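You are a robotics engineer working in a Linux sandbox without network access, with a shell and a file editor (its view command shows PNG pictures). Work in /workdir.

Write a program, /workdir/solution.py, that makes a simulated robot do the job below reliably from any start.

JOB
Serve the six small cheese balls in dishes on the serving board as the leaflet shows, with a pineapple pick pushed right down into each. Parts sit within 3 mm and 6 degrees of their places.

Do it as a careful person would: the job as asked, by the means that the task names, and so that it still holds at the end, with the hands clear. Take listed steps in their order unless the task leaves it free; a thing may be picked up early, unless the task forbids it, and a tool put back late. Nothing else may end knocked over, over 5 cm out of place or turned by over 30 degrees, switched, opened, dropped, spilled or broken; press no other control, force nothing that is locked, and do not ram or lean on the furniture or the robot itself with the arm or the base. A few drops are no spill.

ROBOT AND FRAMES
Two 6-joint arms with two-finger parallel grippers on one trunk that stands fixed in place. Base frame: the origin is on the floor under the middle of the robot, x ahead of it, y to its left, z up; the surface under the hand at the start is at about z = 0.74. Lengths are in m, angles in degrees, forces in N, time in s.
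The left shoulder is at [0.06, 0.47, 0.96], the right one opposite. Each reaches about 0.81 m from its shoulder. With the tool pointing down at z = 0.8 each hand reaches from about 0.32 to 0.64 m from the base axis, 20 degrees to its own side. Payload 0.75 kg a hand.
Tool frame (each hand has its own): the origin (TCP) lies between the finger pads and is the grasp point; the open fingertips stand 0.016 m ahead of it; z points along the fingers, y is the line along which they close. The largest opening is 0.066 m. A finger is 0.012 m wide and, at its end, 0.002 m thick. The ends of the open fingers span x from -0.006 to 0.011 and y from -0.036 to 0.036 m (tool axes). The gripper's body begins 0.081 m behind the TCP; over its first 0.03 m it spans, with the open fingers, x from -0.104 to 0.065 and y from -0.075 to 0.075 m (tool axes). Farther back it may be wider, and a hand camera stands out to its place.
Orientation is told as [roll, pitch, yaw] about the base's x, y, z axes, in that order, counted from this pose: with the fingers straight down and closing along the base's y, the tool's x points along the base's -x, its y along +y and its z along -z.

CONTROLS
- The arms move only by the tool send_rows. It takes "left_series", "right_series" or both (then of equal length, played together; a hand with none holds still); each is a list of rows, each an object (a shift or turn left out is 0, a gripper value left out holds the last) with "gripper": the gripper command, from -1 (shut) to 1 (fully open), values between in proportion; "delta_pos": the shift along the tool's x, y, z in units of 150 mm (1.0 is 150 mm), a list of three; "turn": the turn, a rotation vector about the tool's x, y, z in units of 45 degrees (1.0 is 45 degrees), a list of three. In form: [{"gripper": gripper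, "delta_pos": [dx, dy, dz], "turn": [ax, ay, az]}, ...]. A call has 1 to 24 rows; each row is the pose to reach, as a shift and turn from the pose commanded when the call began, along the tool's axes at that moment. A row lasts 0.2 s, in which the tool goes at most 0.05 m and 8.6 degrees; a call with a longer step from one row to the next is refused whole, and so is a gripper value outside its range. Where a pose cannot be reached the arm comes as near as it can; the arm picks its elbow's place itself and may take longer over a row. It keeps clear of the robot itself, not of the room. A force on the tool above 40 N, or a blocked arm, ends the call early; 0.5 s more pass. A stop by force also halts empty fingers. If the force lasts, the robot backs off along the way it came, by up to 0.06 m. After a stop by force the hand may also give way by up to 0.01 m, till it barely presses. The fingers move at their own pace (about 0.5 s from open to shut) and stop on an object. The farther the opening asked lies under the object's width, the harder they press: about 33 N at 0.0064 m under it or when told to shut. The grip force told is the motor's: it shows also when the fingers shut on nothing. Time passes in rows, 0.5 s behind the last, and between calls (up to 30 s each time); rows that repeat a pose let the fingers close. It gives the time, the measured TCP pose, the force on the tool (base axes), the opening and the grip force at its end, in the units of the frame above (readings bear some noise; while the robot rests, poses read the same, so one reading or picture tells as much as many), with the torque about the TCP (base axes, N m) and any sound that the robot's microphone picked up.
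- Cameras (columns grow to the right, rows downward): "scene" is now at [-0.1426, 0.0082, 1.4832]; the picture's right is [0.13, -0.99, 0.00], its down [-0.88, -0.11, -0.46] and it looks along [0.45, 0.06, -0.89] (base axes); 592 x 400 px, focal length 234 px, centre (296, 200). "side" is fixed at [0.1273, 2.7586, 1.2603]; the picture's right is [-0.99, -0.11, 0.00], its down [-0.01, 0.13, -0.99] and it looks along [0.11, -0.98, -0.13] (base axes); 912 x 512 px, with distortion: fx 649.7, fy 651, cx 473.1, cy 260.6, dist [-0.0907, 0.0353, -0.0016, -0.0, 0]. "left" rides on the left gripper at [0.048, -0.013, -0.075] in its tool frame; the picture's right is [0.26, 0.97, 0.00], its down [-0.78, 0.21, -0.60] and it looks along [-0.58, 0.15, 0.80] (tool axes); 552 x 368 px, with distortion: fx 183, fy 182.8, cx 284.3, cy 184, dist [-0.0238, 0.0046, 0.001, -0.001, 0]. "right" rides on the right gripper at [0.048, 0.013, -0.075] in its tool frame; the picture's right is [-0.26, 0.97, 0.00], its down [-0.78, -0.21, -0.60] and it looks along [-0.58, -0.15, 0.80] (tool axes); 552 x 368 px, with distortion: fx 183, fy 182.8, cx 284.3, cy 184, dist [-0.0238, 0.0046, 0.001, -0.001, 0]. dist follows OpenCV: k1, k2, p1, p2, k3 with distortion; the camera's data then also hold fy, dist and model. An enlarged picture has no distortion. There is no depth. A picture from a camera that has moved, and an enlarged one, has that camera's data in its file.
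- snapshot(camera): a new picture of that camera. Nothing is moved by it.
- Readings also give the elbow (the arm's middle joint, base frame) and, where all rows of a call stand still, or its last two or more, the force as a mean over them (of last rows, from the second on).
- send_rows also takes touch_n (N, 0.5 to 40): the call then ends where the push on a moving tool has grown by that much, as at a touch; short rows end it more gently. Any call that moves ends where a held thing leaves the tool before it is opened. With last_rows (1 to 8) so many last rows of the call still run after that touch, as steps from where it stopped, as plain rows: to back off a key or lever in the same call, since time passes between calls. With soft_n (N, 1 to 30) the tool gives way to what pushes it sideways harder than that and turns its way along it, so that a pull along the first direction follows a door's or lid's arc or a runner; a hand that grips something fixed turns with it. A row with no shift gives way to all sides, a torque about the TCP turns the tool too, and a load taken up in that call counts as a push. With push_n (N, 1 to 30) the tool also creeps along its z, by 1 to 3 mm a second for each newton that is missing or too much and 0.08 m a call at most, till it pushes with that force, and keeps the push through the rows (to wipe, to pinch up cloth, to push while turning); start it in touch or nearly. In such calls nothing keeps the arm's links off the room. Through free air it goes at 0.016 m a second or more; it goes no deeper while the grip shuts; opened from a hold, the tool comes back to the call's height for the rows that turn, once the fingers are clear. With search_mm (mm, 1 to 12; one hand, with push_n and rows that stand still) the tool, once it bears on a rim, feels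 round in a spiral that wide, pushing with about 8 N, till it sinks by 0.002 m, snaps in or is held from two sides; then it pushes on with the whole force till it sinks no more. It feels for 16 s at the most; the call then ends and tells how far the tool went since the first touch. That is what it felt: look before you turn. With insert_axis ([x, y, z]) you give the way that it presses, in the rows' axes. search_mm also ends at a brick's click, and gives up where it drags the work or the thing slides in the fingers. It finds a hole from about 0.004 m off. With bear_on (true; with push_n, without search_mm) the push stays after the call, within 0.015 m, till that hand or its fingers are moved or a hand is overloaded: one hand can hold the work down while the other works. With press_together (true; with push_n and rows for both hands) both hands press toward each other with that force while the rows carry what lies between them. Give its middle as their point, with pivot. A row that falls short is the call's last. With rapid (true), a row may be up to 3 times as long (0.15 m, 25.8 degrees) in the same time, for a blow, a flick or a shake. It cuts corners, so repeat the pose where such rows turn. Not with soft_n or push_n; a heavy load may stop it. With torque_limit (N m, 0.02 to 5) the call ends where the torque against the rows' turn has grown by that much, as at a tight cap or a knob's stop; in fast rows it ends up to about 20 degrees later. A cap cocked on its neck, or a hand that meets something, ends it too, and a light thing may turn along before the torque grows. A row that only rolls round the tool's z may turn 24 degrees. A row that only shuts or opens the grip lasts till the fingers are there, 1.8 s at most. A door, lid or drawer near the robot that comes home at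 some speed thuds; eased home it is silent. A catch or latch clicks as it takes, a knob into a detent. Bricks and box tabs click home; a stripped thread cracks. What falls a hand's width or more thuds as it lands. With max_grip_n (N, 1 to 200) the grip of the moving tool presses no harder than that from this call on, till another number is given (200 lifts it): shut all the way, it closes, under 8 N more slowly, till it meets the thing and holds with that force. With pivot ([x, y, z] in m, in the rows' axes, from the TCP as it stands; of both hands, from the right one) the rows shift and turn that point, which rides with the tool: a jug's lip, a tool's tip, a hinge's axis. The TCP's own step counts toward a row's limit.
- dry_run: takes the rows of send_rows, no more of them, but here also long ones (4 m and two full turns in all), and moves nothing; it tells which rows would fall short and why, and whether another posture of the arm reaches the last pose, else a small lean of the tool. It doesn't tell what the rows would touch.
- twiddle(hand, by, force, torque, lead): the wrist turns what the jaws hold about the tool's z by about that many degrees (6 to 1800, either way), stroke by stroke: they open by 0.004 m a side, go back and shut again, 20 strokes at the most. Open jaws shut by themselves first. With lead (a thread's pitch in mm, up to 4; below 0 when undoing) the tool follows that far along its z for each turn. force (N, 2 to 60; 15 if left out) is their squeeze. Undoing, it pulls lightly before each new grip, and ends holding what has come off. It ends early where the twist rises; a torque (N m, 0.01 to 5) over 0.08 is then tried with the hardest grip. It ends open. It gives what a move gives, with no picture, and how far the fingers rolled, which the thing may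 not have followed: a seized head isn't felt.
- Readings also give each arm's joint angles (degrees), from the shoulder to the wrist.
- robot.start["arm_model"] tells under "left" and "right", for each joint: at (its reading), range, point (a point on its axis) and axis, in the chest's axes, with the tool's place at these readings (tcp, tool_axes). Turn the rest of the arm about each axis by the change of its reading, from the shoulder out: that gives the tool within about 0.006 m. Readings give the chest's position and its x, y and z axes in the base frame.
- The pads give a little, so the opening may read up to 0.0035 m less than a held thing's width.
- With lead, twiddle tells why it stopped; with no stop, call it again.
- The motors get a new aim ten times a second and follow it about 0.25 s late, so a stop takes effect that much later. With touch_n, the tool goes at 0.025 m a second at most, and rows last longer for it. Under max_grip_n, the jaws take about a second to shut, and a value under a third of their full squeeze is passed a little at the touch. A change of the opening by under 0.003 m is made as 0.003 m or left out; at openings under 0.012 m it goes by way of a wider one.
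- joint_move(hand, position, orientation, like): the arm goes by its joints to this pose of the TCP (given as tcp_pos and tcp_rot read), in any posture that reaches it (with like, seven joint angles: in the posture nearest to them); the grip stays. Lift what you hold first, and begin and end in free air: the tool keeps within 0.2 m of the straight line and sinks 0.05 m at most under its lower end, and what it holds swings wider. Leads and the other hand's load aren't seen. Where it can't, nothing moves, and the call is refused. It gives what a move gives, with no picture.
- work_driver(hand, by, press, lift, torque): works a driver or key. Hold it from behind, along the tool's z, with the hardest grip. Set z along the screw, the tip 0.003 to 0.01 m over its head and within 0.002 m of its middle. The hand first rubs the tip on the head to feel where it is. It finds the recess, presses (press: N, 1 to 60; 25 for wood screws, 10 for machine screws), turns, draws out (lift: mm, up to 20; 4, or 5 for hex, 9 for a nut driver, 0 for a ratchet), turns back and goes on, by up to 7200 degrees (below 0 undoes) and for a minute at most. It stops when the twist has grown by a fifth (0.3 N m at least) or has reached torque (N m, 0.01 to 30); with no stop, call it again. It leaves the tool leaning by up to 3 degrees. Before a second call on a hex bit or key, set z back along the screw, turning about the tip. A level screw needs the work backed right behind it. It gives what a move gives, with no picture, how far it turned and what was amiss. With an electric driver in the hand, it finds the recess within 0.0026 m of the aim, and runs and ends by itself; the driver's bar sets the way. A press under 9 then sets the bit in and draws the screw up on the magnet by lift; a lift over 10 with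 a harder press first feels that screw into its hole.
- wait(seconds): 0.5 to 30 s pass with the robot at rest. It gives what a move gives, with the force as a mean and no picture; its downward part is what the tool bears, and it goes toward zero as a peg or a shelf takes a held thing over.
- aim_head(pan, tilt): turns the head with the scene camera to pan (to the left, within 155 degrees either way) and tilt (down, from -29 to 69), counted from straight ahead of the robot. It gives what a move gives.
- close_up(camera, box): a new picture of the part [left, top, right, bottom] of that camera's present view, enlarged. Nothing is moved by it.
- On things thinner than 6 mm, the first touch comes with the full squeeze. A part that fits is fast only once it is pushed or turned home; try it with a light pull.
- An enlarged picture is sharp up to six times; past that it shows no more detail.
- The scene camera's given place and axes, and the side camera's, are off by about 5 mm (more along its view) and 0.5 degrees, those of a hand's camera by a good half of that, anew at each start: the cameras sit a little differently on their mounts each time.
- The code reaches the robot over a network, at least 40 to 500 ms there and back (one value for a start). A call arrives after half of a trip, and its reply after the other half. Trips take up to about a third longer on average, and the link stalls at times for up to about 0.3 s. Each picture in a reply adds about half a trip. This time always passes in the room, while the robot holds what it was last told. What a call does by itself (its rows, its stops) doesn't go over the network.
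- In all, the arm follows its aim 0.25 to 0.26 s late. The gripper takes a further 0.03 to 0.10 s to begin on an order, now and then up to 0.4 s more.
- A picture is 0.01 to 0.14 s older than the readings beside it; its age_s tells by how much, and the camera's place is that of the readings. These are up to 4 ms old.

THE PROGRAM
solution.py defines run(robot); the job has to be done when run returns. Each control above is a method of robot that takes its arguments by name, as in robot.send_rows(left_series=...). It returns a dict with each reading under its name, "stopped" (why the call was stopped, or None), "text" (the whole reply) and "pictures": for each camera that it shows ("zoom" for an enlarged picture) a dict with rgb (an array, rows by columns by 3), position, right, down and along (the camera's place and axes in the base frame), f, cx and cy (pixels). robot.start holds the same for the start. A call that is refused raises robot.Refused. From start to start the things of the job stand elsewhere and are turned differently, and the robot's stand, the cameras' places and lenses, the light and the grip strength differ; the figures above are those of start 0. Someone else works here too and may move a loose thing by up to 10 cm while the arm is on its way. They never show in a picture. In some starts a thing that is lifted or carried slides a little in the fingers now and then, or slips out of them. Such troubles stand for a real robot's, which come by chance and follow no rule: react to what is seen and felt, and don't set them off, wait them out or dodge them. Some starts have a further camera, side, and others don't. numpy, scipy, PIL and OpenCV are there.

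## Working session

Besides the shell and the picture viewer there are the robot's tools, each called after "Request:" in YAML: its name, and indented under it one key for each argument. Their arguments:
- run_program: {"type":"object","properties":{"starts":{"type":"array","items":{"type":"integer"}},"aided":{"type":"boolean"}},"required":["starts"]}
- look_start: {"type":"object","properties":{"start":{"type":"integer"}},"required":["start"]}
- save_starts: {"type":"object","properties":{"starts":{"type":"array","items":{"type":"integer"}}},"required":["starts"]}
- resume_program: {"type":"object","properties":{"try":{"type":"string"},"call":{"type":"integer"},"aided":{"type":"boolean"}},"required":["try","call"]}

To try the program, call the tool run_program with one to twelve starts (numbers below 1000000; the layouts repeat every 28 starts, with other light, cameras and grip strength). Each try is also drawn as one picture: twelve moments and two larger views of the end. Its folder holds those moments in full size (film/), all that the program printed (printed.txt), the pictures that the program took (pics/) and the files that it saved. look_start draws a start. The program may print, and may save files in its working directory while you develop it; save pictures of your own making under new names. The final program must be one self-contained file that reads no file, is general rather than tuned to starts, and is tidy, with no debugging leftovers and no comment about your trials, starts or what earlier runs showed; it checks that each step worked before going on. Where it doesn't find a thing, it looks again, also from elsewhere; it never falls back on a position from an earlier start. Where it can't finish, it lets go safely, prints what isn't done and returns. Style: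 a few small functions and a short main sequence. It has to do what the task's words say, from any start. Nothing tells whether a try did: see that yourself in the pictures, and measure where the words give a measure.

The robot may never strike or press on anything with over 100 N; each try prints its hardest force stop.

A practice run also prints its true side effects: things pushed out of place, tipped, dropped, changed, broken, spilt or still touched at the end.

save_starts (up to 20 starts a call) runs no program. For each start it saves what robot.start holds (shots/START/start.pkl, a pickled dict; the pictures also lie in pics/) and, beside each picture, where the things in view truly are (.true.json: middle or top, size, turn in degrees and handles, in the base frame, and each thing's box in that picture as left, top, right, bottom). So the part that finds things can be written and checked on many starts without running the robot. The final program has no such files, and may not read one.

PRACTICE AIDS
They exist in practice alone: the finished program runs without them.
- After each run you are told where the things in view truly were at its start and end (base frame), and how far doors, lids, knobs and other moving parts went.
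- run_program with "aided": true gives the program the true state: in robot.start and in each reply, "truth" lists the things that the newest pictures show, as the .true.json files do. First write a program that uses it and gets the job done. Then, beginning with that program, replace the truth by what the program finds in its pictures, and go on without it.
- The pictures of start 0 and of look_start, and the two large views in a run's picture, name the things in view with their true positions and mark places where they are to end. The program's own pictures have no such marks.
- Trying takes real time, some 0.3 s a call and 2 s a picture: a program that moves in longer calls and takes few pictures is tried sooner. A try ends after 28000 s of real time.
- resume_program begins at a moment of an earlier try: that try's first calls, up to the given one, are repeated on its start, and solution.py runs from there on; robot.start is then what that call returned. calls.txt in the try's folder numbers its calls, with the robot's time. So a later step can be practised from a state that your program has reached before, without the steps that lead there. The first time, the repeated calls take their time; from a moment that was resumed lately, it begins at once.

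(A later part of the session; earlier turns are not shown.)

```bash
cd /workdir; cat solution.py; wc -l dev/main.py; ls runs | tail -20
```

```text
import sys; sys.path.insert(0,'/workdir/dev')
import harness
A={(1,1):0.5,(2,1):0.5}; B={(1,1):0.85,(2,1):1.03}; C={(1,2):0.25,(2,1):0.15,(2,3):0.8}
def run(robot): harness.mixed(robot,{1:A,6:B,10:C,15:A,21:B,27:C})
1240 dev/main.py
013_start35
013_start37
013_start48
013_start69
013_start89
014_start2
015_start2
016_start2
017_start2
018_start2
019_start19
019_start2
019_start5
019_start8
020_start13
020_start19
020_start20
020_start26
020_start7
020_start9
```

```bash
cd /workdir; sed -n 1,420p dev/main.py
```

```text
"""Serves six cheese balls in dishes on the board and pushes a pineapple pick into each.

Everything is found by fitting known outlines to the edges in a picture. The head camera tells roughly where
things are; the hand cameras, calibrated on the board, measure each part, its seat and the result from close by.
Lengths are in metres and angles in radians; a hand's place is the point between the ends of its fingers.
"""
import copy
from collections import Counter, namedtuple
from contextlib import suppress

import cv2
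import numpy as np
from scipy.optimize import least_squares
from scipy.spatial.transform import Rotation
from scipy.stats import qmc

X, Y, Z = LEVEL = np.eye(3)
DEGREE = np.pi / 180
FALLEN = 18 * DEGREE  # the tilt from which a part no longer stands
norm = np.linalg.norm


class Trouble(Exception):
    """A step did not work; it is tried again after a fresh look."""


# ---------------------------------------------------------------- geometry

def turn(vector):
    return Rotation.from_rotvec(vector).as_matrix()


def turn_of(matrix):
    return Rotation.from_matrix(matrix).as_rotvec()


def euler(order, *angles):
    return Rotation.from_euler(order, np.stack(np.broadcast_arrays(*angles), -1)).as_matrix()


def heading(axes):
    return np.arctan2(axes[1, 0], axes[0, 0])


def tilt(axes):
    return np.arccos(np.clip(axes[2, 2], -1, 1))


def tipping(up, most=np.pi):
    """The shortest turn that takes the vertical toward this direction, by at most that angle."""
    hinge = np.cross(Z, up)
    sine = norm(hinge, axis=-1, keepdims=True)
    return turn(hinge / (sine + 1e-12) * np.minimum(np.arctan2(sine, up[..., 2:]), most))


def twist(axes, others):
    """The smallest turn about the vertical that makes these axes square with the others."""
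    return (heading(others) - heading(axes) + np.pi / 4) % (np.pi / 2) - np.pi / 4


def fall(axes, least=FALLEN):
    """The turn by which these axes have tipped over; none if it is less than that."""
    return tipping(axes[:, 2]) if tilt(axes) > least else LEVEL


def lattice(*values):
    return np.stack(np.meshgrid(*values, indexing="ij"), -1).reshape(-1, len(values)).astype(float)


def ring(radius, centre):
    angle = np.linspace(0, 2 * np.pi, 72, endpoint=False)
    return centre + radius * np.c_[np.cos(angle), np.sin(angle), 0 * angle]


def sphere(radius, count=900):
    height, angle = np.linspace(-1, 1, count), 2.39996 * np.arange(count)
    wide = np.sqrt(1 - height**2)
    return radius * np.c_[wide * np.cos(angle), wide * np.sin(angle), height]


# ---------------------------------------------------------------- the things

# A convex cloud of points; the colour direction in which its inside exceeds its surround; the height from which
# its outline counts; whether it is food, which stands out by its hue and hides the food behind it.
Piece = namedtuple("Piece", "cloud tint above food", defaults=[(0, 0, 0), -1.0, False])
Fit = namedtuple("Fit", "place axes quality", defaults=[1.0])

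TABLE, BOARD_TOP = 0.740, 0.758
SEATS = lattice([-0.078, 0, 0.078], [-0.038, 0.038], [0])
RECESS = Piece(ring(0.0213, 0))
SLAB = Piece(np.r_[lattice(np.linspace(-0.125, 0.125, 26), [-0.08, 0.08], [0]),
                   lattice([-0.125, 0.125], np.linspace(-0.08, 0.08, 17), [0])])
HANDLE = Piece(np.r_[lattice([0.125], [-0.0175, 0.0175], [0]), ring(0.0175, 0.1675 * X)])
LEAFLET = Piece(lattice([0], [-0.21, 0.21], [0, 0.305]) @ turn(20 * DEGREE * Y).T, (0, 0, 1))
RIM = Piece(np.r_[ring(0.0278, 0), ring(0.0278, -0.0012 * Z)], (0, 0, 1))
COAT, HOLE = Piece(sphere(0.0185), above=-0.01, food=True), Piece(ring(0.0043, 0.0175 * Z), (0, 0, 1))
CHERRY_UP = 0.0167
CHERRY = Piece(sphere(0.0088) * [1, 1, 0.94] + CHERRY_UP * Z, (0.3, -1, 0), food=True)
CUBE = Piece((lattice([-0.0079, 0.0079], [-0.0079, 0.0079], [-0.0063, 0.0063])[:, None]
              + sphere(0.0011, 40)).reshape(-1, 3), (0.3, 1, -1), food=True)

# loose, seated: the height of a part's middle (of a dish: its rim; of a pick: its cube) where it is kept and where it
# belongs. foot, top: its extent below and above that. bite: how far the fingers reach past it. entry: a height over
# the seat at which the part is still free. travel: the fingertips' height on the way.
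Kind = namedtuple("Kind", "layer shape width opening release squeeze bite loose seated foot top entry travel")
DISH = Kind(0, [RIM], width=0.055, opening=0.066, release=0.066, squeeze=8, bite=0.009,
            loose=0.758, seated=0.769, foot=0.018, top=0.0, entry=0.012, travel=0.805)
BALL = Kind(1, [COAT, HOLE], width=0.037, opening=0.048, release=0.041, squeeze=4, bite=0.003,
            loose=0.761, seated=0.774, foot=0.015, top=0.018, entry=0.008, travel=0.825)
PICK = Kind(2, [CHERRY, CUBE], width=0.018, opening=0.034, release=0.034, squeeze=15, bite=0.003,
            loose=0.768, seated=0.7985, foot=0.023, top=0.038, entry=0.022, travel=0.875)
SPIKED = PICK._replace(shape=[CHERRY, CUBE, Piece(COAT.cloud - 0.0242 * Z, above=-0.034, food=True)])  # with its ball
LAYERS = [DISH, BALL, PICK]
STEPS = [("dish", DISH, range(6)), ("pecan ball", BALL, (0, 3)), ("chive ball", BALL, (2, 5)),
         ("paprika ball", BALL, (1, 4)), ("pick", PICK, range(6))]
Part = namedtuple("Part", "name kind place axes quality", defaults=[1.0])


def board_shape(dished=()):
    seats = [Piece(RIM.cloud + seat + (DISH.seated - BOARD_TOP) * Z, RIM.tint) if k in dished
             else Piece(RECESS.cloud + seat) for k, seat in enumerate(SEATS)]
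    return [SLAB, HANDLE] + seats


def about_face(fit):
    return fit._replace(axes=fit.axes * [-1, -1, 1])


def body(kind, place, axes=LEVEL):
    """Points round all of a part."""
    base = ring(kind.width / 4, -0.7 * kind.foot * Z)
    return place + np.vstack([piece.cloud for piece in kind.shape] + [base]) @ axes.T


def home_of(kind, stack):
    """Where a part belongs on a measured stack: between the middles of the recess and the dish."""
    base = stack[0].place[2] - BOARD_TOP if kind is DISH else stack[1].place[2] - DISH.seated
    return np.r_[np.mean([fit.place[:2] for fit in stack[:2]], axis=0), base + kind.seated]


def fingers(width, length):
    ends = np.array([[-0.00485, 0, 0], [0.00485, 0, 0], [0.00485, 0.0026, 0], [-0.00485, 0.0026, 0]])
    slopes = np.array([[-0.343, 0.09, -1], [0.157, 0.09, -1], [0.225, 0.358, -1], [-0.343, 0.358, -1]])
    cloud = np.r_[ends, ends + length * slopes] + width / 2 * Y
    return [Piece(cloud * [1, side, 1], (-1, 0, 0), -0.026) for side in (1, -1)]


# ---------------------------------------------------------------- seeing

SCATTER = 2 * qmc.Halton(8, scramble=False).random(12000) - 1
FAINT = 0.02


class View:
    """An undistorted picture with its camera, and a mask of where nothing stands in the way."""

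    def __init__(self, picture):
        self.rgb = picture["rgb"].astype(np.float32)
        self.eye = np.array(picture["position"])
        self.axes = np.array([picture[key] for key in ("right", "down", "along")]).T
        self.f, self.centre = picture["f"], np.array([picture["cx"], picture["cy"]]) - 0.5
        self.clear = np.zeros(self.rgb.shape[:2], np.float32)
        self.clear[3:-3, 3:-3] = 1
        self.slopes = {}

    def depth(self, points):
        return (points - self.eye) @ self.axes[:, 2]

    def pixels(self, points):
        local = (points - self.eye) @ self.axes
        return self.centre + self.f * local[..., :2] / np.maximum(local[..., 2:], 0.001)

    def at_height(self, point, height):
        """The point at that height which shows where this one does."""
        return self.eye + (point - self.eye) * (height - self.eye[2]) / (point[2] - self.eye[2])

    def box(self, points):
        """The part of the picture, in its own proportions, that holds these points."""
        pixels, size = self.pixels(points), np.array(self.rgb.shape[1::-1])
        half = size / 2 * np.clip((np.ptp(pixels, axis=0) / size).max(), 0.2, 1)
        middle = np.clip((pixels.min(0) + pixels.max(0)) / 2, half, size - half)
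        return np.r_[middle - half, middle + half].tolist()

    def hull(self, points):
        points = points[self.depth(points) > 0.005]
        if len(points) < 3:
            return points
        return points[cv2.convexHull(self.pixels(points).astype(np.float32), returnPoints=False)[:, 0]]

    def without(self, clouds, margin=0.002, solid=True):
        """The same view with these bodies, or just their outlines, masked out."""
        view = copy.copy(self)
        view.clear = self.clear.copy()
        for corners in map(self.hull, clouds):
            if len(corners) > 2:
                polygon = self.pixels(corners).astype(np.int32)
                if solid:
                    cv2.fillConvexPoly(view.clear, polygon, 0)
                cv2.polylines(view.clear, [polygon], True, 0, int(2 * margin * self.f / self.depth(corners).max()) + 1)
        return view

    def suited_to(self, piece):
        """For food, the same view with much of light and shade taken out."""
        view = copy.copy(self)
        if piece.food:
            view.rgb = (self.rgb + 15) * (120 / (self.rgb.mean(2, keepdims=True) + 15))**0.6
            view.slopes = self.slopes.setdefault("unshaded", {})
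        return view

    def trace(self, shape, place, axes, count):
        """About count points along the shape's outlines, with their tangents and tints."""
        loops = [(self.hull(place + piece.cloud @ axes.T), piece) for piece in shape]
        loops = [(np.r_[loop, loop[:1]], piece) for loop, piece in loops if len(loop) > 2]
        runs = [np.r_[0, norm(np.diff(loop, axis=0), axis=1).cumsum()] for loop, _ in loops]
        if not runs:
            raise Trouble("the camera looks elsewhere")
        spacing, rows = sum(run[-1] for run in runs) / count, []
        ranges = [norm(place + axes @ piece.cloud.mean(0) - self.eye) for _, piece in loops]
        for (loop, piece), run, far in zip(loops, runs, ranges):
            marks = np.linspace(0, run[-1], 2 * max(int(run[-1] / spacing), 8) + 1)
            points = np.array([np.interp(marks, run, values) for values in loop.T]).T
            middles, tangents = points[1::2], 0.05 * np.diff(points[::2], axis=0)
            row = np.c_[middles, tangents, np.tile(piece.tint, (len(middles), 1))]
            shown = (middles - place) @ axes[:, 2] > piece.above
            for (other, cover), near in zip(loops, ranges):
                if piece.food and cover.food and near < far:
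                    front = self.pixels(other).astype(np.float32)
                    shown &= [cv2.pointPolygonTest(front, pixel, False) < 0 for pixel in self.pixels(middles).tolist()]
            rows.append(row[shown])
        return np.split(np.vstack(rows), 3, axis=1)

    def normals(self, points, tangents):
        pixels = self.pixels(points)
        ahead = self.pixels(points + tangents) - pixels
        return pixels, ahead[..., ::-1] * [1, -1] / (norm(ahead, axis=-1, keepdims=True) + 1e-9)

    def contrast(self, pixels, normals, tints, blur):
        """The squared colour slope across an outline (none if it runs against the tint) and along it."""
        if blur not in self.slopes:
            soft = cv2.GaussianBlur(self.rgb, (0, 0), blur)
            scale = blur / 8 / (cv2.GaussianBlur(self.rgb.mean(2), (0, 0), 3 * blur + 3) + 15)[..., None]
            self.slopes[blur] = [cv2.Sobel(soft, cv2.CV_32F, *order) * scale for order in ((1, 0), (0, 1))]
        right, down = (sample(slope, pixels) for slope in self.slopes[blur])
        nx, ny = np.split(normals.astype(np.float32), 2, axis=-1)
        across, along = right * nx + down * ny, right * ny - down * nx
        return (across**2).sum(-1) * ((across * tints).sum(-1) <= 0), (along**2).sum(-1)

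    def support(self, points, tangents, tints, blur):
        """How well the picture's edges follow an outline: about 1 if fully, about 0 by chance."""
        pixels, normals = self.normals(points, tangents)
        across, along = self.contrast(pixels, normals, tints, blur)
        seen = sample(self.clear, pixels)
        votes = seen * (across - along) / (across + along + FAINT**2)
        return votes.sum(-1) / (0.8 * seen.sum(-1) + 0.2 * seen.shape[-1])


def sample(image, pixels):
    at = pixels.astype(np.float32).reshape(-1, pixels.shape[-2], 2)
    return cv2.remap(image, at, None, cv2.INTER_LINEAR).reshape(pixels.shape[:-1] + image.shape[2:])


def leeway(*shifts, turns=()):
    """The ways in which a pose may be off, each as far as it can: rows of a shift and a rotation vector."""
    return np.array([np.r_[shift, 0, 0, 0] for shift in shifts] + [np.r_[0, 0, 0, vector] for vector in turns])


def swings(lever, vectors):
    """The leeway of turning about a point from which the lever leads to the pose."""
    return np.array([np.r_[np.cross(vector, lever), vector] for vector in vectors])


def sway(view, points, middle, spread):
    """How far each way of the spread moves the points in the picture."""
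    moved = points + 1e-3 * (spread[:, None, :3] + np.cross(spread[:, None, 3:], points - middle))
    return 1e3 * (view.pixels(moved) - view.pixels(points))


def search(view, shape, guess, spread, grain, count):
    """Moves scattered round the guess, about a grain apart, with their scores: the best first."""
    points, tangents, tints = view.trace(shape, guess.place, guess.axes, count)
    scale = view.f / max(norm(guess.place - view.eye), view.depth(guess.place))
    extents = np.median(norm(sway(view, points, guess.place, spread), axis=-1), axis=1) / (grain * scale)
    tries = int(np.prod(np.maximum(2 * extents, 1))) + 30
    moves = np.r_[np.zeros((1, 6)), SCATTER[:tries, np.argsort(np.argsort(-extents))] @ spread]
    places, turns = guess.place + moves[:, :3], turn(moves[:, 3:])
    back = turns.transpose(0, 2, 1)
    scores = view.support((points - guess.place) @ back + places[:, None], tangents @ back, tints,
                          max(round(1.2 * grain * scale) / 2, 1.0))
    order = np.argsort(-scores)
    return moves[order], scores[order], max(1.5 * grain * scale, 3)


def refine(view, shape, guess, spread, move, reach):
    """Draws the moved outline onto the nearest edges, in ever narrower windows."""
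    weights = np.linalg.lstsq(spread.T, move, rcond=None)[0]
    for window in np.geomspace(reach, 1.5, 6):
        place = guess.place + move[:3]
        points, tangents, tints = view.trace(shape, place, turn(move[3:]) @ guess.axes, 100 + 30 * len(shape))
        pixels, normals = view.normals(points, tangents)
        offsets = np.linspace(-2 * window, 2 * window, 25)
        across, along = view.contrast(pixels[:, None] + offsets[:, None] * normals[:, None], normals[:, None],
                                      tints[:, None], 1.0)
        edge = np.maximum(across - along, 0)
        peak = (edge * np.exp(-(offsets / window)**2)).argmax(1)
        near = edge * np.exp(-0.5 * (offsets - offsets[peak, None])**2)
        misses = near @ offsets / (near.sum(1) + 1e-12)
        trust = sample(view.clear, pixels) * near.max(1) / (near.max(1) + FAINT**2)
        slopes = (sway(view, points, place, spread) * normals).sum(-1)
        change = np.zeros(len(spread))
        for _ in range(4):
            weighted = slopes * trust / (1 + (2.5 * (misses - change @ slopes) / window)**2)**2
            change = np.linalg.solve(weighted @ slopes.T + 16 * np.eye(len(spread)), weighted @ misses - 16 * weights)
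        weights = weights + change
        move = weights @ spread
    place, axes = guess.place + move[:3], turn(move[3:]) @ guess.axes
    return Fit(place, axes, view.support(*view.trace(shape, place, axes, 200), 1.0))


def locate(view, shape, guess, spread, grain=0.0007, keep=4):
    view = view.suited_to(shape[0])
    moves, _, reach = search(view, shape, guess, spread, grain, 80)
    return max((refine(view, shape, guess, spread, move, reach) for move in moves[:keep]), key=lambda fit: fit.quality)


def locate_turned(view, shape, guess, shifts, turns):
    """Takes a turn against the guess for real only if it fits clearly better."""
    plain = locate(view, shape, guess, leeway(*shifts))
    turned = locate(view, shape, plain, leeway(*np.multiply(shifts, 0.7), turns=turns), 0.001)
    return turned if turned.quality > plain.quality + 0.03 else plain


def lying_pick(view, cherry, depth, sag):
    """The likeliest pose of a fallen pick whose cherry shows at that place, give or take a depth and a slope."""
    fits = []
    for axes in euler("ZY", np.arange(0, 360, 30) * DEGREE, np.pi / 2):
        lever, ray = -CHERRY_UP * axes[:, 2], (cherry - view.eye) / norm(cherry - view.eye)
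        spread = np.r_[leeway(0.003 * X, 0.003 * Y, depth * ray),
                       swings(lever, [20 * DEGREE * Z, sag * axes[:, 1], sag * axes[:, 2]])]
        fits.append(locate(view, PICK.shape, Fit(cherry + lever, axes), spread, 0.0012, 1))
    return max(fits, key=lambda fit: fit.quality)


def ball_axes(view, centre, before=LEVEL):
    """How a ball lies, by its grey hole; if that does not show though the top does, it faces away."""
    toward = (view.eye - centre) / norm(view.eye - centre)
    ups = np.array([up for up in sphere(1, 4000) if up @ toward > 0.35])
    disc = np.r_[HOLE.cloud[::3] * [0.7, 0.7, 1], HOLE.cloud[::6] * [0.3, 0.3, 1]]
    logs = np.log(sample(view.rgb, view.pixels(centre + disc @ tipping(ups).transpose(0, 2, 1))) + 20)
    grey = np.sort(logs[..., 2] - logs[..., :2].max(-1))[:, :len(disc) // 2].mean(1)
    grey += 0.12 * (ups[:, 2] > np.cos(FALLEN)) - np.median(grey)
    shown = grey.max() > 0.36
    if not sample(view.clear, view.pixels(centre + disc)).all() or not shown and tilt(before) > FALLEN:
        return before
    return fall(tipping(ups[grey.argmax()] if shown else -toward, 80 * DEGREE))


def spot(view, piece, height, least):
    """All places on the table where the piece shows at that height, the clearest first."""
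    view, fits = view.suited_to(piece), []
    spread, grain = leeway(0.021 * X, 0.021 * Y), 0.0015 if piece is CHERRY else 0.002
    cells = lattice(np.arange(0.16, 0.9, 0.036), np.arange(-0.62, 0.66, 0.036), [height])
    for place in cells[(sample(view.clear, view.pixels(cells)) > 0) & (view.depth(cells) > 0.05)]:
        moves, scores, reach = search(view, [piece], Fit(place, LEVEL), spread, grain, 24)
        if scores[0] > 0.7 * least:
            fits.append(refine(view, [piece], Fit(place, LEVEL), spread, moves[0], reach))
    return distinct([fit for fit in fits if fit.quality > least], 0.9 * np.ptp(piece.cloud[:, 0]))


def distinct(fits, apart):
    kept = []
    for fit in sorted(fits, key=lambda fit: -fit.quality):
        if all(norm(fit.place - other.place) > apart for other in kept):
            kept.append(fit)
    return kept


def colours(view, centre, radius):
    """The logarithms of the colours that a round body shows."""
    disc = np.vstack([ring(share * radius, 0) for share in (0.25, 0.45, 0.65)]) @ view.axes.T
    return np.log(sample(view.rgb, view.pixels(centre + disc)) + 5)


def name_of(view, kind, fit):
    """What the colours at a pose say it is; None if it is no part of that kind."""
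    logs = colours(view, fit.place + (kind is PICK) * CHERRY_UP * fit.axes[:, 2], kind.width / 2)
    red, green, blue = np.median(logs, axis=0)
    if kind is DISH:
        return "dish" if red - blue < 0.5 and green > 4 else None
    if kind is PICK:
        return "pick" if red - green > 0.7 else None
    if red - green < -0.05 and green - blue > 0.3:
        return "chive ball"
    if red - green > 0.75:
        return "paprika ball"
    return "pecan ball" if red - blue > 0.35 and logs[:, 1].std() > 0.15 else None


def handle_vote(view, board):
    """Above nil if the picture shows the handle at the board's head rather than at its foot."""
    sides = lattice(np.linspace(0.13, 0.17, 15), [-0.0175, 0.0175], [0]) @ board.axes.T
    tangents = np.tile(1e-4 * board.axes[:, 0], (len(sides), 1))
    head, foot = (view.support(board.place + way * sides, tangents, 0 * tangents, 1.5) for way in (1, -1))
    return head - foot


def find_board(view, dished):
    """Tries the board round the clearest recesses and dishes, at every heading."""
    seeds = spot(view, RECESS, BOARD_TOP, 0.6)[:5]
    if dished:
        seeds += [Fit(fit.place * [1, 1, 0] + BOARD_TOP * Z, LEVEL) for fit in spot(view, RIM, DISH.seated, 0.4)[:8]]
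    shape, best = board_shape(dished), Fit(None, None, 0.0)
    for seed in seeds:
        for seat in SEATS:
            shifted = [piece._replace(cloud=piece.cloud - seat) for piece in shape]
            fit = locate(view, shifted, seed, leeway(0.002 * X, 0.002 * Y, turns=[np.pi * Z]), 0.002, 1)
            if fit.quality > best.quality:
                best = Fit(fit.place - fit.axes @ seat, fit.axes, fit.quality)
    return best
```

```bash
cd /workdir; sed -n 420,830p dev/main.py
```

```text
# ---------------------------------------------------------------- the arms

SHOULDERS = {"left": np.array([0.06, 0.47, 0.96]), "right": np.array([0.06, -0.47, 0.96])}
UPPER, FORE, HAND, TIP = np.hypot(0.3, 0.06), 0.3, 0.2, np.array([0.002, 0, 0.017])
DOWN, WRIST_TO_TOOL = np.diag([-1.0, 1, -1]), np.array([[0, 0, 1.0], [0, 1, 0], [-1, 0, 0]])
# How far each joint stays off its aim under a unit load, when it has turned backward and forward.
LAGS = DEGREE * np.array([[0.17, 1.77, 0.70, 0.17, 0.25, 0.14], [-0.18, 0.28, 0.07, -0.16, -0.12, -0.15]])
SAG = LAGS.mean(0)
GIVE = DEGREE * np.array([0.25, 0.33, 0.3, 0.6, 0.6, 0.6])  # how far each joint yields to one newton metre
ERROR_SIZES = np.r_[DEGREE * np.array([1, 1, 1, 3, 3, 3, 0.5, 0.5, 0.5]), 0.015, 0.015, 0.005]


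def attitude(yaw, lean):
    """The hand's axes with the fingers leaning out of the vertical toward yaw."""
    return euler("ZY", yaw, -lean) @ DOWN


def forward(q):
    """The TCP, from the shoulder, and the hand's axes at these joint angles."""
    upper, fore = euler("ZY", q[0], q[1]), euler("ZY", q[0], q[1] + q[2])
    axes = fore @ euler("XYX", *q[3:]) @ WRIST_TO_TOOL
    return UPPER * upper[:, 0] + FORE * fore[:, 0] + HAND * axes[:, 2], axes


def burden(q):
    """The load on each joint."""
    fore = np.cos(q[1] + q[2])
    return np.array([1, np.cos(q[1]) + 0.55 * fore, 0.25 + fore, 1, 1, 1])


def arm_angles(place, point):
    """Swing, lift and elbow that bring a point, given in the forearm's frame, to a place."""
    (x, y, z), (ahead, aside, up) = place.T, point.T
    out, length = np.sqrt(np.maximum(x**2 + y**2 - aside**2, 1e-6)), np.hypot(ahead, up)
    bend = np.arccos(np.clip((out**2 + z**2 - UPPER**2 - length**2) / (2 * UPPER * length), -1, 1))
    lift = -np.arctan2(z, out) - np.arctan2(length * np.sin(bend), UPPER + length * np.cos(bend))
    return np.stack([np.arctan2(y, x) - np.arctan2(aside, out), lift, bend + np.arctan2(up, ahead)], -1)


def inverse(place, axes):
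    q = arm_angles(place - HAND * axes[..., 2], FORE * X)
    wrist = np.swapaxes(euler("ZY", q[..., 0], q[..., 1] + q[..., 2]), -1, -2) @ axes @ WRIST_TO_TOOL.T
    return np.concatenate([q, Rotation.from_matrix(wrist).as_euler("XYX")], -1)


class Arm:
    """One arm, moved by where its fingertips truly are, with its joints' sag and friction made up for."""

    def __init__(self, robot, side, on_snap):
        self.robot, self.side, self.shoulder, self.on_snap = robot, side, SHOULDERS[side], on_snap
        self.errors = np.zeros(12)  # joint offsets, turn of the camera, shift against the head camera
        self.aim, self.parked = None, False
        self.load = self.lean = self.source = None  # the held part in the hand's frame, its upright lean, its origin
        self.note(robot.start)
        self.lens = View(robot.start["pictures"][side])
        place, axes = forward(self.q)
        self.mount = axes.T @ (self.lens.eye - self.shoulder - place), axes.T @ self.lens.axes
        self.eye = self.mount[0] - TIP

    def pose(self, q, errors):
        place, axes = forward(q + errors[:6])
        return self.shoulder + errors[9:] + place + axes @ TIP, axes

    def camera(self, q, errors):
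        place, axes = self.pose(q, errors)
        axes = axes @ turn(errors[6:9])
        return place + axes @ self.eye, axes @ self.mount[1]

    def joints(self, place, axes):
        return inverse(place - axes @ TIP - self.shoulder - self.errors[9:], axes) - self.errors[:6]

    def settle(self, tcp, axes):
        self.q = inverse(tcp - self.shoulder, axes)
        self.place, self.axes = self.pose(self.q, self.errors)

    def note(self, reply):
        self.width = reply[self.side + "_grip_width"]
        self.settle(np.array(reply[self.side + "_tcp_pos"]),
                    euler("xyz", *np.radians(reply[self.side + "_tcp_rot"])) @ DOWN)

    def look(self, points=None, mask=True):
        """A picture, enlarged to these points, with the fingers masked out."""
        self.lens.eye, self.lens.axes = self.camera(self.q, self.errors)
        box = [0, 0, *self.lens.rgb.shape[1::-1]] if points is None else self.lens.box(points)
        view = View(self.robot.close_up(camera=self.side, box=box)["pictures"]["zoom"])
        axes = view.axes @ self.mount[1].T
        self.settle(view.eye - axes @ self.mount[0], axes)
        view.eye, view.axes = self.camera(self.q, self.errors)
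        return view.without([self.place + piece.cloud @ self.axes.T for piece in fingers(self.width, 0.075) if mask])

    def send(self, aims, width=None, **options):
        place, axes = self.aim
        rows = [{"delta_pos": (axes.T @ (p - place) / 0.15).tolist(),
                 "turn": (turn_of(axes.T @ a) / (45 * DEGREE)).tolist()} for p, a in aims]
        if width:
            rows[0]["gripper"] = min(width / 0.033 - 1, 1)
        reply = self.robot.send_rows(**{self.side + "_series": rows}, **options)
        self.note(reply)
        self.aim = aims[-1]
        if "snap" in (reply.get("heard") or ""):
            self.on_snap(self.place)
        if self.load and ("left the tool" in (reply["stopped"] or "") or self.width < self.load.kind.width - 0.005):
            self.load, reply["stopped"] = None, reply["stopped"] or "the part has slipped out"
        if reply["stopped"] or "out of reach" in reply["text"]:
            self.aim = forward(self.q - SAG * burden(self.q))
            raise Trouble(reply["stopped"] or "the hand cannot go there")

    def grip(self, width, **options):
        self.send([self.aim], width, **options)

    def let_go(self, width):
        self.load = None
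        self.grip(width)
        self.rise(self.place[2] + 0.045)

    def path(self, place, axes, count):
        """Joint angles along the straight line to a pose; the wrist's joints turn evenly, so it never locks."""
        t = np.linspace(0, 1, count + 1)[:, None]
        share, offsets = t * t * (3 - 2 * t), self.errors[:6]
        wrist = (self.q + offsets + share * (self.joints(place, axes) - self.q))[:, 3:]
        tips = FORE * X + euler("XYX", *wrist.T) @ WRIST_TO_TOOL @ (HAND * Z + TIP)
        places = self.place + share * (place - self.place) - self.shoulder - self.errors[9:]
        return np.c_[arm_angles(places, tips), wrist] - offsets

    def step(self, place, axes, pace=0.025):
        """One move, each joint aimed ahead by its lag."""
        attitudes = Rotation.from_matrix([forward(q)[1] for q in self.path(place, axes, 20)])
        spin = 20 * (attitudes[:-1].inv() * attitudes[1:]).magnitude().max()
        path = self.path(place, axes, int(max(1.5 * norm(place - self.place) / pace, spin / 0.09)) + 1)
        rates = np.diff(path, axis=0)
        moving = np.abs(rates).sum(0) > DEGREE * np.array([0.025, 0.03, 0.04, 0.1, 0.1, 0.1])
        lags = np.where(moving, np.where(rates > 0, LAGS[1], LAGS[0]), SAG)
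        rows = [*zip(path, np.r_[lags[:1], lags]), *[(path[-1], lags[-1])] * 2, (path[-1], SAG)]
        aims = [forward(q - lag * burden(q)) for q, lag in rows]
        self.parked = False
        for first in range(0, len(aims), 24):
            self.send(aims[first:first + 24])

    def press(self, place, axes, force):
        """Bears straight down at a pose with that force; aiming lower would also push sideways."""
        q = self.joints(place, axes)
        sinks = np.array([place[2] - self.pose(q + 1e-4 * unit, self.errors)[0][2] for unit in np.eye(6)]) / 1e-4
        lags = np.where(np.abs(sinks) > 0.03, np.where(sinks > 0, LAGS[1], LAGS[0]), SAG) * burden(q)
        self.send([forward(q - lags + GIVE * sinks * force * share) for share in (0.6, 0.7, 0.8, 0.9, 1, 1)])

    def go(self, place, axes, within=0.003, tries=4, pace=0.025):
        """Moves until the readings are within that distance of the place."""
        lead = np.zeros(3)
        for _ in range(tries):
            aligned = norm(turn_of(self.axes.T @ axes)) < DEGREE
            if aligned and norm((place - self.place) * [1, 1, 0.7]) < within:
                return
            self.step(place + lead, self.axes if aligned else axes, pace)
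            lead = np.clip(lead + 0.4 * (place - self.place), -0.003, 0.003)
        if norm(place - self.place) > 2 * within + 0.004:
            raise Trouble("the hand does not get there")

    def rise(self, height):
        if self.place[2] < height - 0.005:
            self.step(self.place + (height - self.place[2]) * Z, self.axes, pace=0.015)

    def travel(self, place, axes, height):
        """Up to the height, across, and down to the place."""
        if norm((place - self.place)[:2]) > 0.03:
            self.rise(height)
            self.step(np.r_[place[:2], max(height, place[2])], axes)
        self.go(place, axes, within=0.004)

    def park(self):
        if self.parked:
            return
        place = self.shoulder + [0.24, 0, 0.09]
        if self.aim is not None:
            self.rise(0.88)
            self.step(place, attitude(0, 0))
        self.note(self.robot.joint_move(hand=self.side, position=place.tolist(), orientation=[0, 0, 0],
                                        like=[0, -20, 0, 115, 0, 80, 0]))
        self.aim, self.parked = (place - self.shoulder, attitude(0, 0)), True

    def find_fingertips(self):
        """Learns where the camera sits against the fingers."""
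        shape = fingers(self.width, 0.03)
        around = self.place + lattice([-0.015, 0.015], [-0.055, 0.055], [-0.02, 0.01]) @ self.axes.T
        fit = locate(self.look(around, mask=False), shape, Fit(self.place, self.axes), leeway(*0.011 * LEVEL), 0.0012)
        if fit.quality > 0.6:
            self.eye = self.eye - self.axes.T @ (fit.place - self.place)
        return fit.quality > 0.6

    def learn(self, sightings, board):
        """Solves for the arm's errors from the board's poses in the camera's frame."""
        def misfit(scaled):
            rows = [scaled]
            for q, place, axes in sightings:
                eye, frame = self.camera(q, scaled * ERROR_SIZES)
                rows += [(eye + frame @ place - board.place) / 0.0007,
                         turn_of(frame @ axes @ board.axes.T) / (0.25 * DEGREE)]
            return np.concatenate(rows)
        result = least_squares(misfit, self.errors / ERROR_SIZES, loss="soft_l1", f_scale=2)
        self.errors = result.x * ERROR_SIZES
        self.place, self.axes = self.pose(self.q, self.errors)
        return np.abs(result.fun[12:]).reshape(-1, 6).max(1)


# ---------------------------------------------------------------- choosing postures

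LEANS, ALL_LEANS = DEGREE * np.arange(-50, 51, 5), DEGREE * np.arange(-130, 131, 10)
STEEP = -32 * DEGREE  # a pick held at a lean below this is only set into its ball, at any yaw, and then taken anew
LOWEST = DEGREE * np.array([-110, -170, 17, -135, 12, -160])
HIGHEST = DEGREE * np.array([110, -10, 158, 135, 115, 160])
EASY = DEGREE * np.array([10, 5, 28, 60, 15, 40])
GRIPPER = np.r_[lattice(np.linspace(-0.106, 0.063, 5), np.linspace(-0.075, 0.075, 7), [-0.098, -0.128]),
                lattice([-0.035, 0.035], [-0.035, 0.035], [-0.217]), lattice([0], [-0.04, 0.04], [0])]
ROBOT_FRONT, ROBOT_TOP = 0.183, 0.895
HOPELESS = 100
MOST_MOVES, MOST_TROUBLES = 90, 8  # in all; in a row
Move = namedtuple("Move", "cost arm part lean seat goal")


def barrier(margin, easy):
    """A cost that is nil while the margin is easy and hopeless once it is gone."""
    return 3 * np.clip(1 - margin / easy, 0, None)**2 + HOPELESS * (margin < 0)


class Job:
    def __init__(self, robot):
        self.robot, self.arms = robot, [Arm(robot, side, self.note_snap) for side in SHOULDERS]
        self.board = self.leaflet = self.lens = None
        self.handle_votes = 0.0
        self.layers = [0] * len(SEATS)  # how many parts are checked and done on each seat
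        self.parts = []  # the other parts as last seen, the surest first
        self.checks, self.absences, self.snapped = Counter(), Counter(), set()
        self.mistaken, self.vacated = [], []  # places where no part was after all; places that parts have left
        self.troubles, self.goal = 0, None
        self.chance = np.random.default_rng(0)

    def seat(self, index, kind):
        return (self.board.place + self.board.axes @ SEATS[index]) * [1, 1, 0] + kind.seated * Z

    def seat_under(self, place):
        return next((k for k in range(len(SEATS)) if norm((self.seat(k, DISH) - place)[:2]) < 0.012), None)

    def on_board(self, place):
        return np.all(np.abs((place - self.board.place) @ self.board.axes) < [0.13, 0.085, 1])

    def note_snap(self, place):
        self.snapped |= {self.seat_under(place)} - {None}

    def standing(self):
        """The kind and place of every part that is known to stand somewhere."""
        done = [(kind, self.seat(k, kind)) for k, count in enumerate(self.layers) for kind in LAYERS[:count]]
        return done + [(part.kind, part.place) for part in self.parts]

    def strain(self, arm, places, axes):
        """How awkward these hand poses are for the joints, and how near they bring the gripper to anything."""
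        q = arm.joints(places, axes)
        cost = barrier(np.minimum(q - LOWEST, HIGHEST - q), EASY).sum(1)
        points = places[:, None] + GRIPPER @ axes.transpose(0, 2, 1)
        front = np.maximum(points[:, :-2, 0] - arm.errors[9] - ROBOT_FRONT, points[:, :-2, 2] - ROBOT_TOP)
        ahead, aside, up = np.moveaxis((points - self.leaflet.place) @ self.leaflet.axes, -1, 0)
        leaflet = np.maximum(0.36 * up - ahead, np.abs(aside) - 0.21)
        cost += barrier(front.min(1), 0.015) + barrier(leaflet.min(1) + 0.01, 0.045)
        gaps = points[:, :-2, 2] - BOARD_TOP
        for kind, place in self.standing():
            near = norm(points[:, :-2, :2] - place[:2], axis=-1) < kind.width / 2 + 0.02
            gaps = np.where(near, np.minimum(gaps, points[:, :-2, 2] - place[2] - kind.top), gaps)
        return cost + barrier(gaps.min(1) - 0.004, 0.02)

    def postures(self, arm, kind, place, axes, leans=LEANS, putting=False):
        """For each lean that it has once the part is upright, the cost and the axes of the best hand to hold it."""
        outward = np.arctan2(*(place - arm.shoulder)[1::-1])
        lean, count = lattice(leans, np.arange(-18, 18)).T
        yaw = 10 * DEGREE * count + twist(turn(outward * Z), fall(axes).T @ axes)
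        hands = fall(axes) @ attitude(outward + yaw, lean)
        tips = place + kind.bite * hands[..., 2]
        high = arm.joints(tips * [1, 1, 0] + kind.travel * Z, hands)
        cost = self.strain(arm, tips, hands) + barrier(np.minimum(high - LOWEST, HIGHEST - high), EASY / 2).sum(1)
        cost += HOPELESS * ((kind is PICK) & (count % 9 > 0) & ~(putting & (lean < STEEP)))
        cost += barrier(0.3 - np.abs(hands[:, 2, 1]), 0.3) + 0.5 * yaw**2
        cost += ((np.arctan2(-hands[:, 2, 0], -hands[:, 2, 2]) / DEGREE - 22) / (12 if kind is PICK else 20))**2
        cost = (cost + self.chance.random(len(cost)) * min(self.troubles, 3)).reshape(len(leans), -1)
        return cost.min(1), hands.reshape(*cost.shape, 3, 3)[np.arange(len(leans)), cost.argmin(1)]

    def holder(self):
        return next((arm for arm in self.arms if arm.load), None)

    def moves(self, kind, parts, waiting):
        """For each waiting seat that can be served, the best move: straight there or by way of another seat."""
        holder, taken = self.holder(), {self.seat_under(part.place) for part in self.parts}
        free = [k for k, count in enumerate(self.layers) if count == kind.layer and k not in taken]
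        staying = self.snapped | {k for k, layer in self.checks if layer == kind.layer}
        puts = {(arm, k): self.postures(arm, kind, self.seat(k, kind), self.board.axes, putting=True)[0]
                for arm in self.arms for k in set(free) | set(waiting)}
        if holder:
            takes = [(holder, holder.load, None, np.where(LEANS == holder.lean, 0, HOPELESS))]
        else:
            takes = [(arm, part, self.seat_under(part.place), self.postures(arm, kind, part.place, part.axes)[0])
                     for arm in self.arms for part in parts]

        def options(goal):
            detours = {via: 2 + min((puts[arm, via] + puts[arm, goal]).min() for arm in self.arms)
                       for via in free if goal in free}
            for seat, further in {**detours, goal: 0}.items():
                for arm, part, origin, cost in takes:
                    if origin == seat or seat in free and origin not in staying:
                        costs = cost + puts[arm, seat] + further
                        yield Move(costs.min(), arm, part, LEANS[costs.argmin()], seat, goal)

        best = [min(options(goal), key=lambda move: move.cost, default=None) for goal in waiting]
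        return sorted((move for move in best if move and move.cost < HOPELESS), key=lambda move: move.cost)

    def choose(self, kind, parts, waiting):
        """A fallen part goes first, to its easiest seat; then the seat that was begun, or else the hardest one."""
        fallen = [part for part in parts if tilt(part.axes) > FALLEN and not self.holder()]
        moves = self.moves(kind, fallen, waiting)[:1] if fallen else self.moves(kind, parts, waiting)
        return next((move for move in moves if move.goal == self.goal), moves[-1] if moves else None)

    def shifts(self, part):
        """The ways to lay a part on a vacated place: cost, arm, lean, and the part's turn and place there."""
        kind, others = part.kind, [place for _, place in self.standing() if place is not part.place]
        for arm in self.arms:
            costs, hands = self.postures(arm, kind, part.place, part.axes, ALL_LEANS)
            for place in np.reshape(self.vacated, (-1, 3)) + kind.width / 2 * Z:
                if costs.min() < HOPELESS and all(norm((place - other)[:2]) > 0.07 for other in others):
                    for spin in turn(np.arange(0, 360, 30)[:, None] * DEGREE * Z):
                        laying = self.strain(arm, place[None], spin @ hands[None, costs.argmin()])[0]
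                        if laying < HOPELESS:
                            onward = [self.postures(one, kind, place, spin @ part.axes)[0] for one in self.arms]
                            yield costs.min() + laying + np.min(onward), arm, ALL_LEANS[costs.argmin()], spin, place

    # ------------------------------------------------------------ finding things

    def park(self, but=None):
        for arm in self.arms:
            if arm is not but:
                arm.park()

    def head_view(self, y):
        box = self.lens.box(np.array([[0.19, y, TABLE], [0.84, y, TABLE]]))
        return View(self.robot.close_up(camera="scene", box=box)["pictures"]["zoom"])

    def hand_views(self):
        """Pictures from high up, of what the robot's own front hides from its head."""
        for x, y, lean in ((0.3, 0.3, -25), (0.33, 0.08, -10), (0.5, 0.25, 5)):
            for arm in self.arms:
                self.park(but=arm)
                place = np.array([x, y * np.sign(arm.shoulder[1]), 0.97])
                arm.travel(place, attitude(np.arctan2(*(place - arm.shoulder)[1::-1]) / 2, lean * DEGREE), 0.97)
                yield arm.look()

    def dished(self):
        return [k for k, count in enumerate(self.layers) if count]

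    def find_board(self):
        self.park()
        for y in (0.03, 0.2, -0.15):
            view = self.head_view(y)
            fit = find_board(view, self.dished())
            if fit.quality > 0.4:
                ahead = fit.axes[:, 0] @ self.board.axes[:, 0] if self.board else handle_vote(view, fit)
                self.board = fit if ahead > 0 else about_face(fit)
                return
        raise Trouble("the board is not found")

    def poses(self, view, kind, fit):
        """The poses that a part which shows like that may have: on a seat, on the board, or where it is kept."""
        raised = view.at_height(fit.place, kind.seated)
        if kind is not PICK:
            return [fit._replace(place=raised) if self.on_board(raised) else fit]
        cherry = view.at_height(fit.place + CHERRY_UP * Z, BOARD_TOP + PICK.width / 2)
        cherry = cherry if self.on_board(cherry) else view.at_height(cherry, TABLE + PICK.width / 2)
        lying = lying_pick(view, cherry, 0.001, DEGREE)
        standing = locate(view, PICK.shape, fit if self.seat_under(raised) is None else Fit(raised, LEVEL),
                          leeway(0.001 * X, 0.001 * Y, turns=[45 * DEGREE * Z]), 0.0005)
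        return [standing, lying._replace(quality=lying.quality - 0.08)]

    def parts_in(self, view, kind):
        """The parts of a kind that show in a view and are not done yet."""
        def credit(fit):
            return fit.quality - 0.25 * sum(norm(fit.place - place) < 0.01 for place in self.mistaken)

        for seen in spot(view, kind.shape[0], kind.loose, (0.42, 0.58, 0.33)[kind.layer]):
            ahead, aside, _ = (seen.place - self.leaflet.place) @ self.leaflet.axes
            name, seat = name_of(view, kind, seen), self.seat_under(view.at_height(seen.place, kind.seated))
            printed = ahead > 0 and abs(aside) < 0.22 + 0.2 * ahead
            if name and not printed and (seat is None or self.layers[seat] == kind.layer):
                fit = max(self.poses(view, kind, seen), key=credit)
                if (credit(fit) if seat is None else fit.quality) > 0.35:
                    yield Part(name, kind, fit.place, fit.axes, credit(fit))

    def knows(self, name):
        return self.holder() or any(part.name == name for part in self.parts)

    def survey(self, name, kind):
        """Finds the board and the parts afresh; if none shows, looks with the hands as well."""
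        def add(view):
            for part in self.parts_in(view, kind):
                if all(norm((part.place - other.place)[:2]) > 0.028 for other in self.parts):
                    self.parts.append(part)
            self.parts.sort(key=lambda part: -part.quality)
            return self.knows(name)

        self.parts = []
        self.find_board()
        if not [add(self.head_view(y)) for y in (0.33, -0.28)][-1] and not any(map(add, self.hand_views())):
            self.mistaken = []
            raise Trouble(f"no {name} is found")

    # ------------------------------------------------------------ calibration

    def sight_board(self, arm, yaw, lean, height):
```

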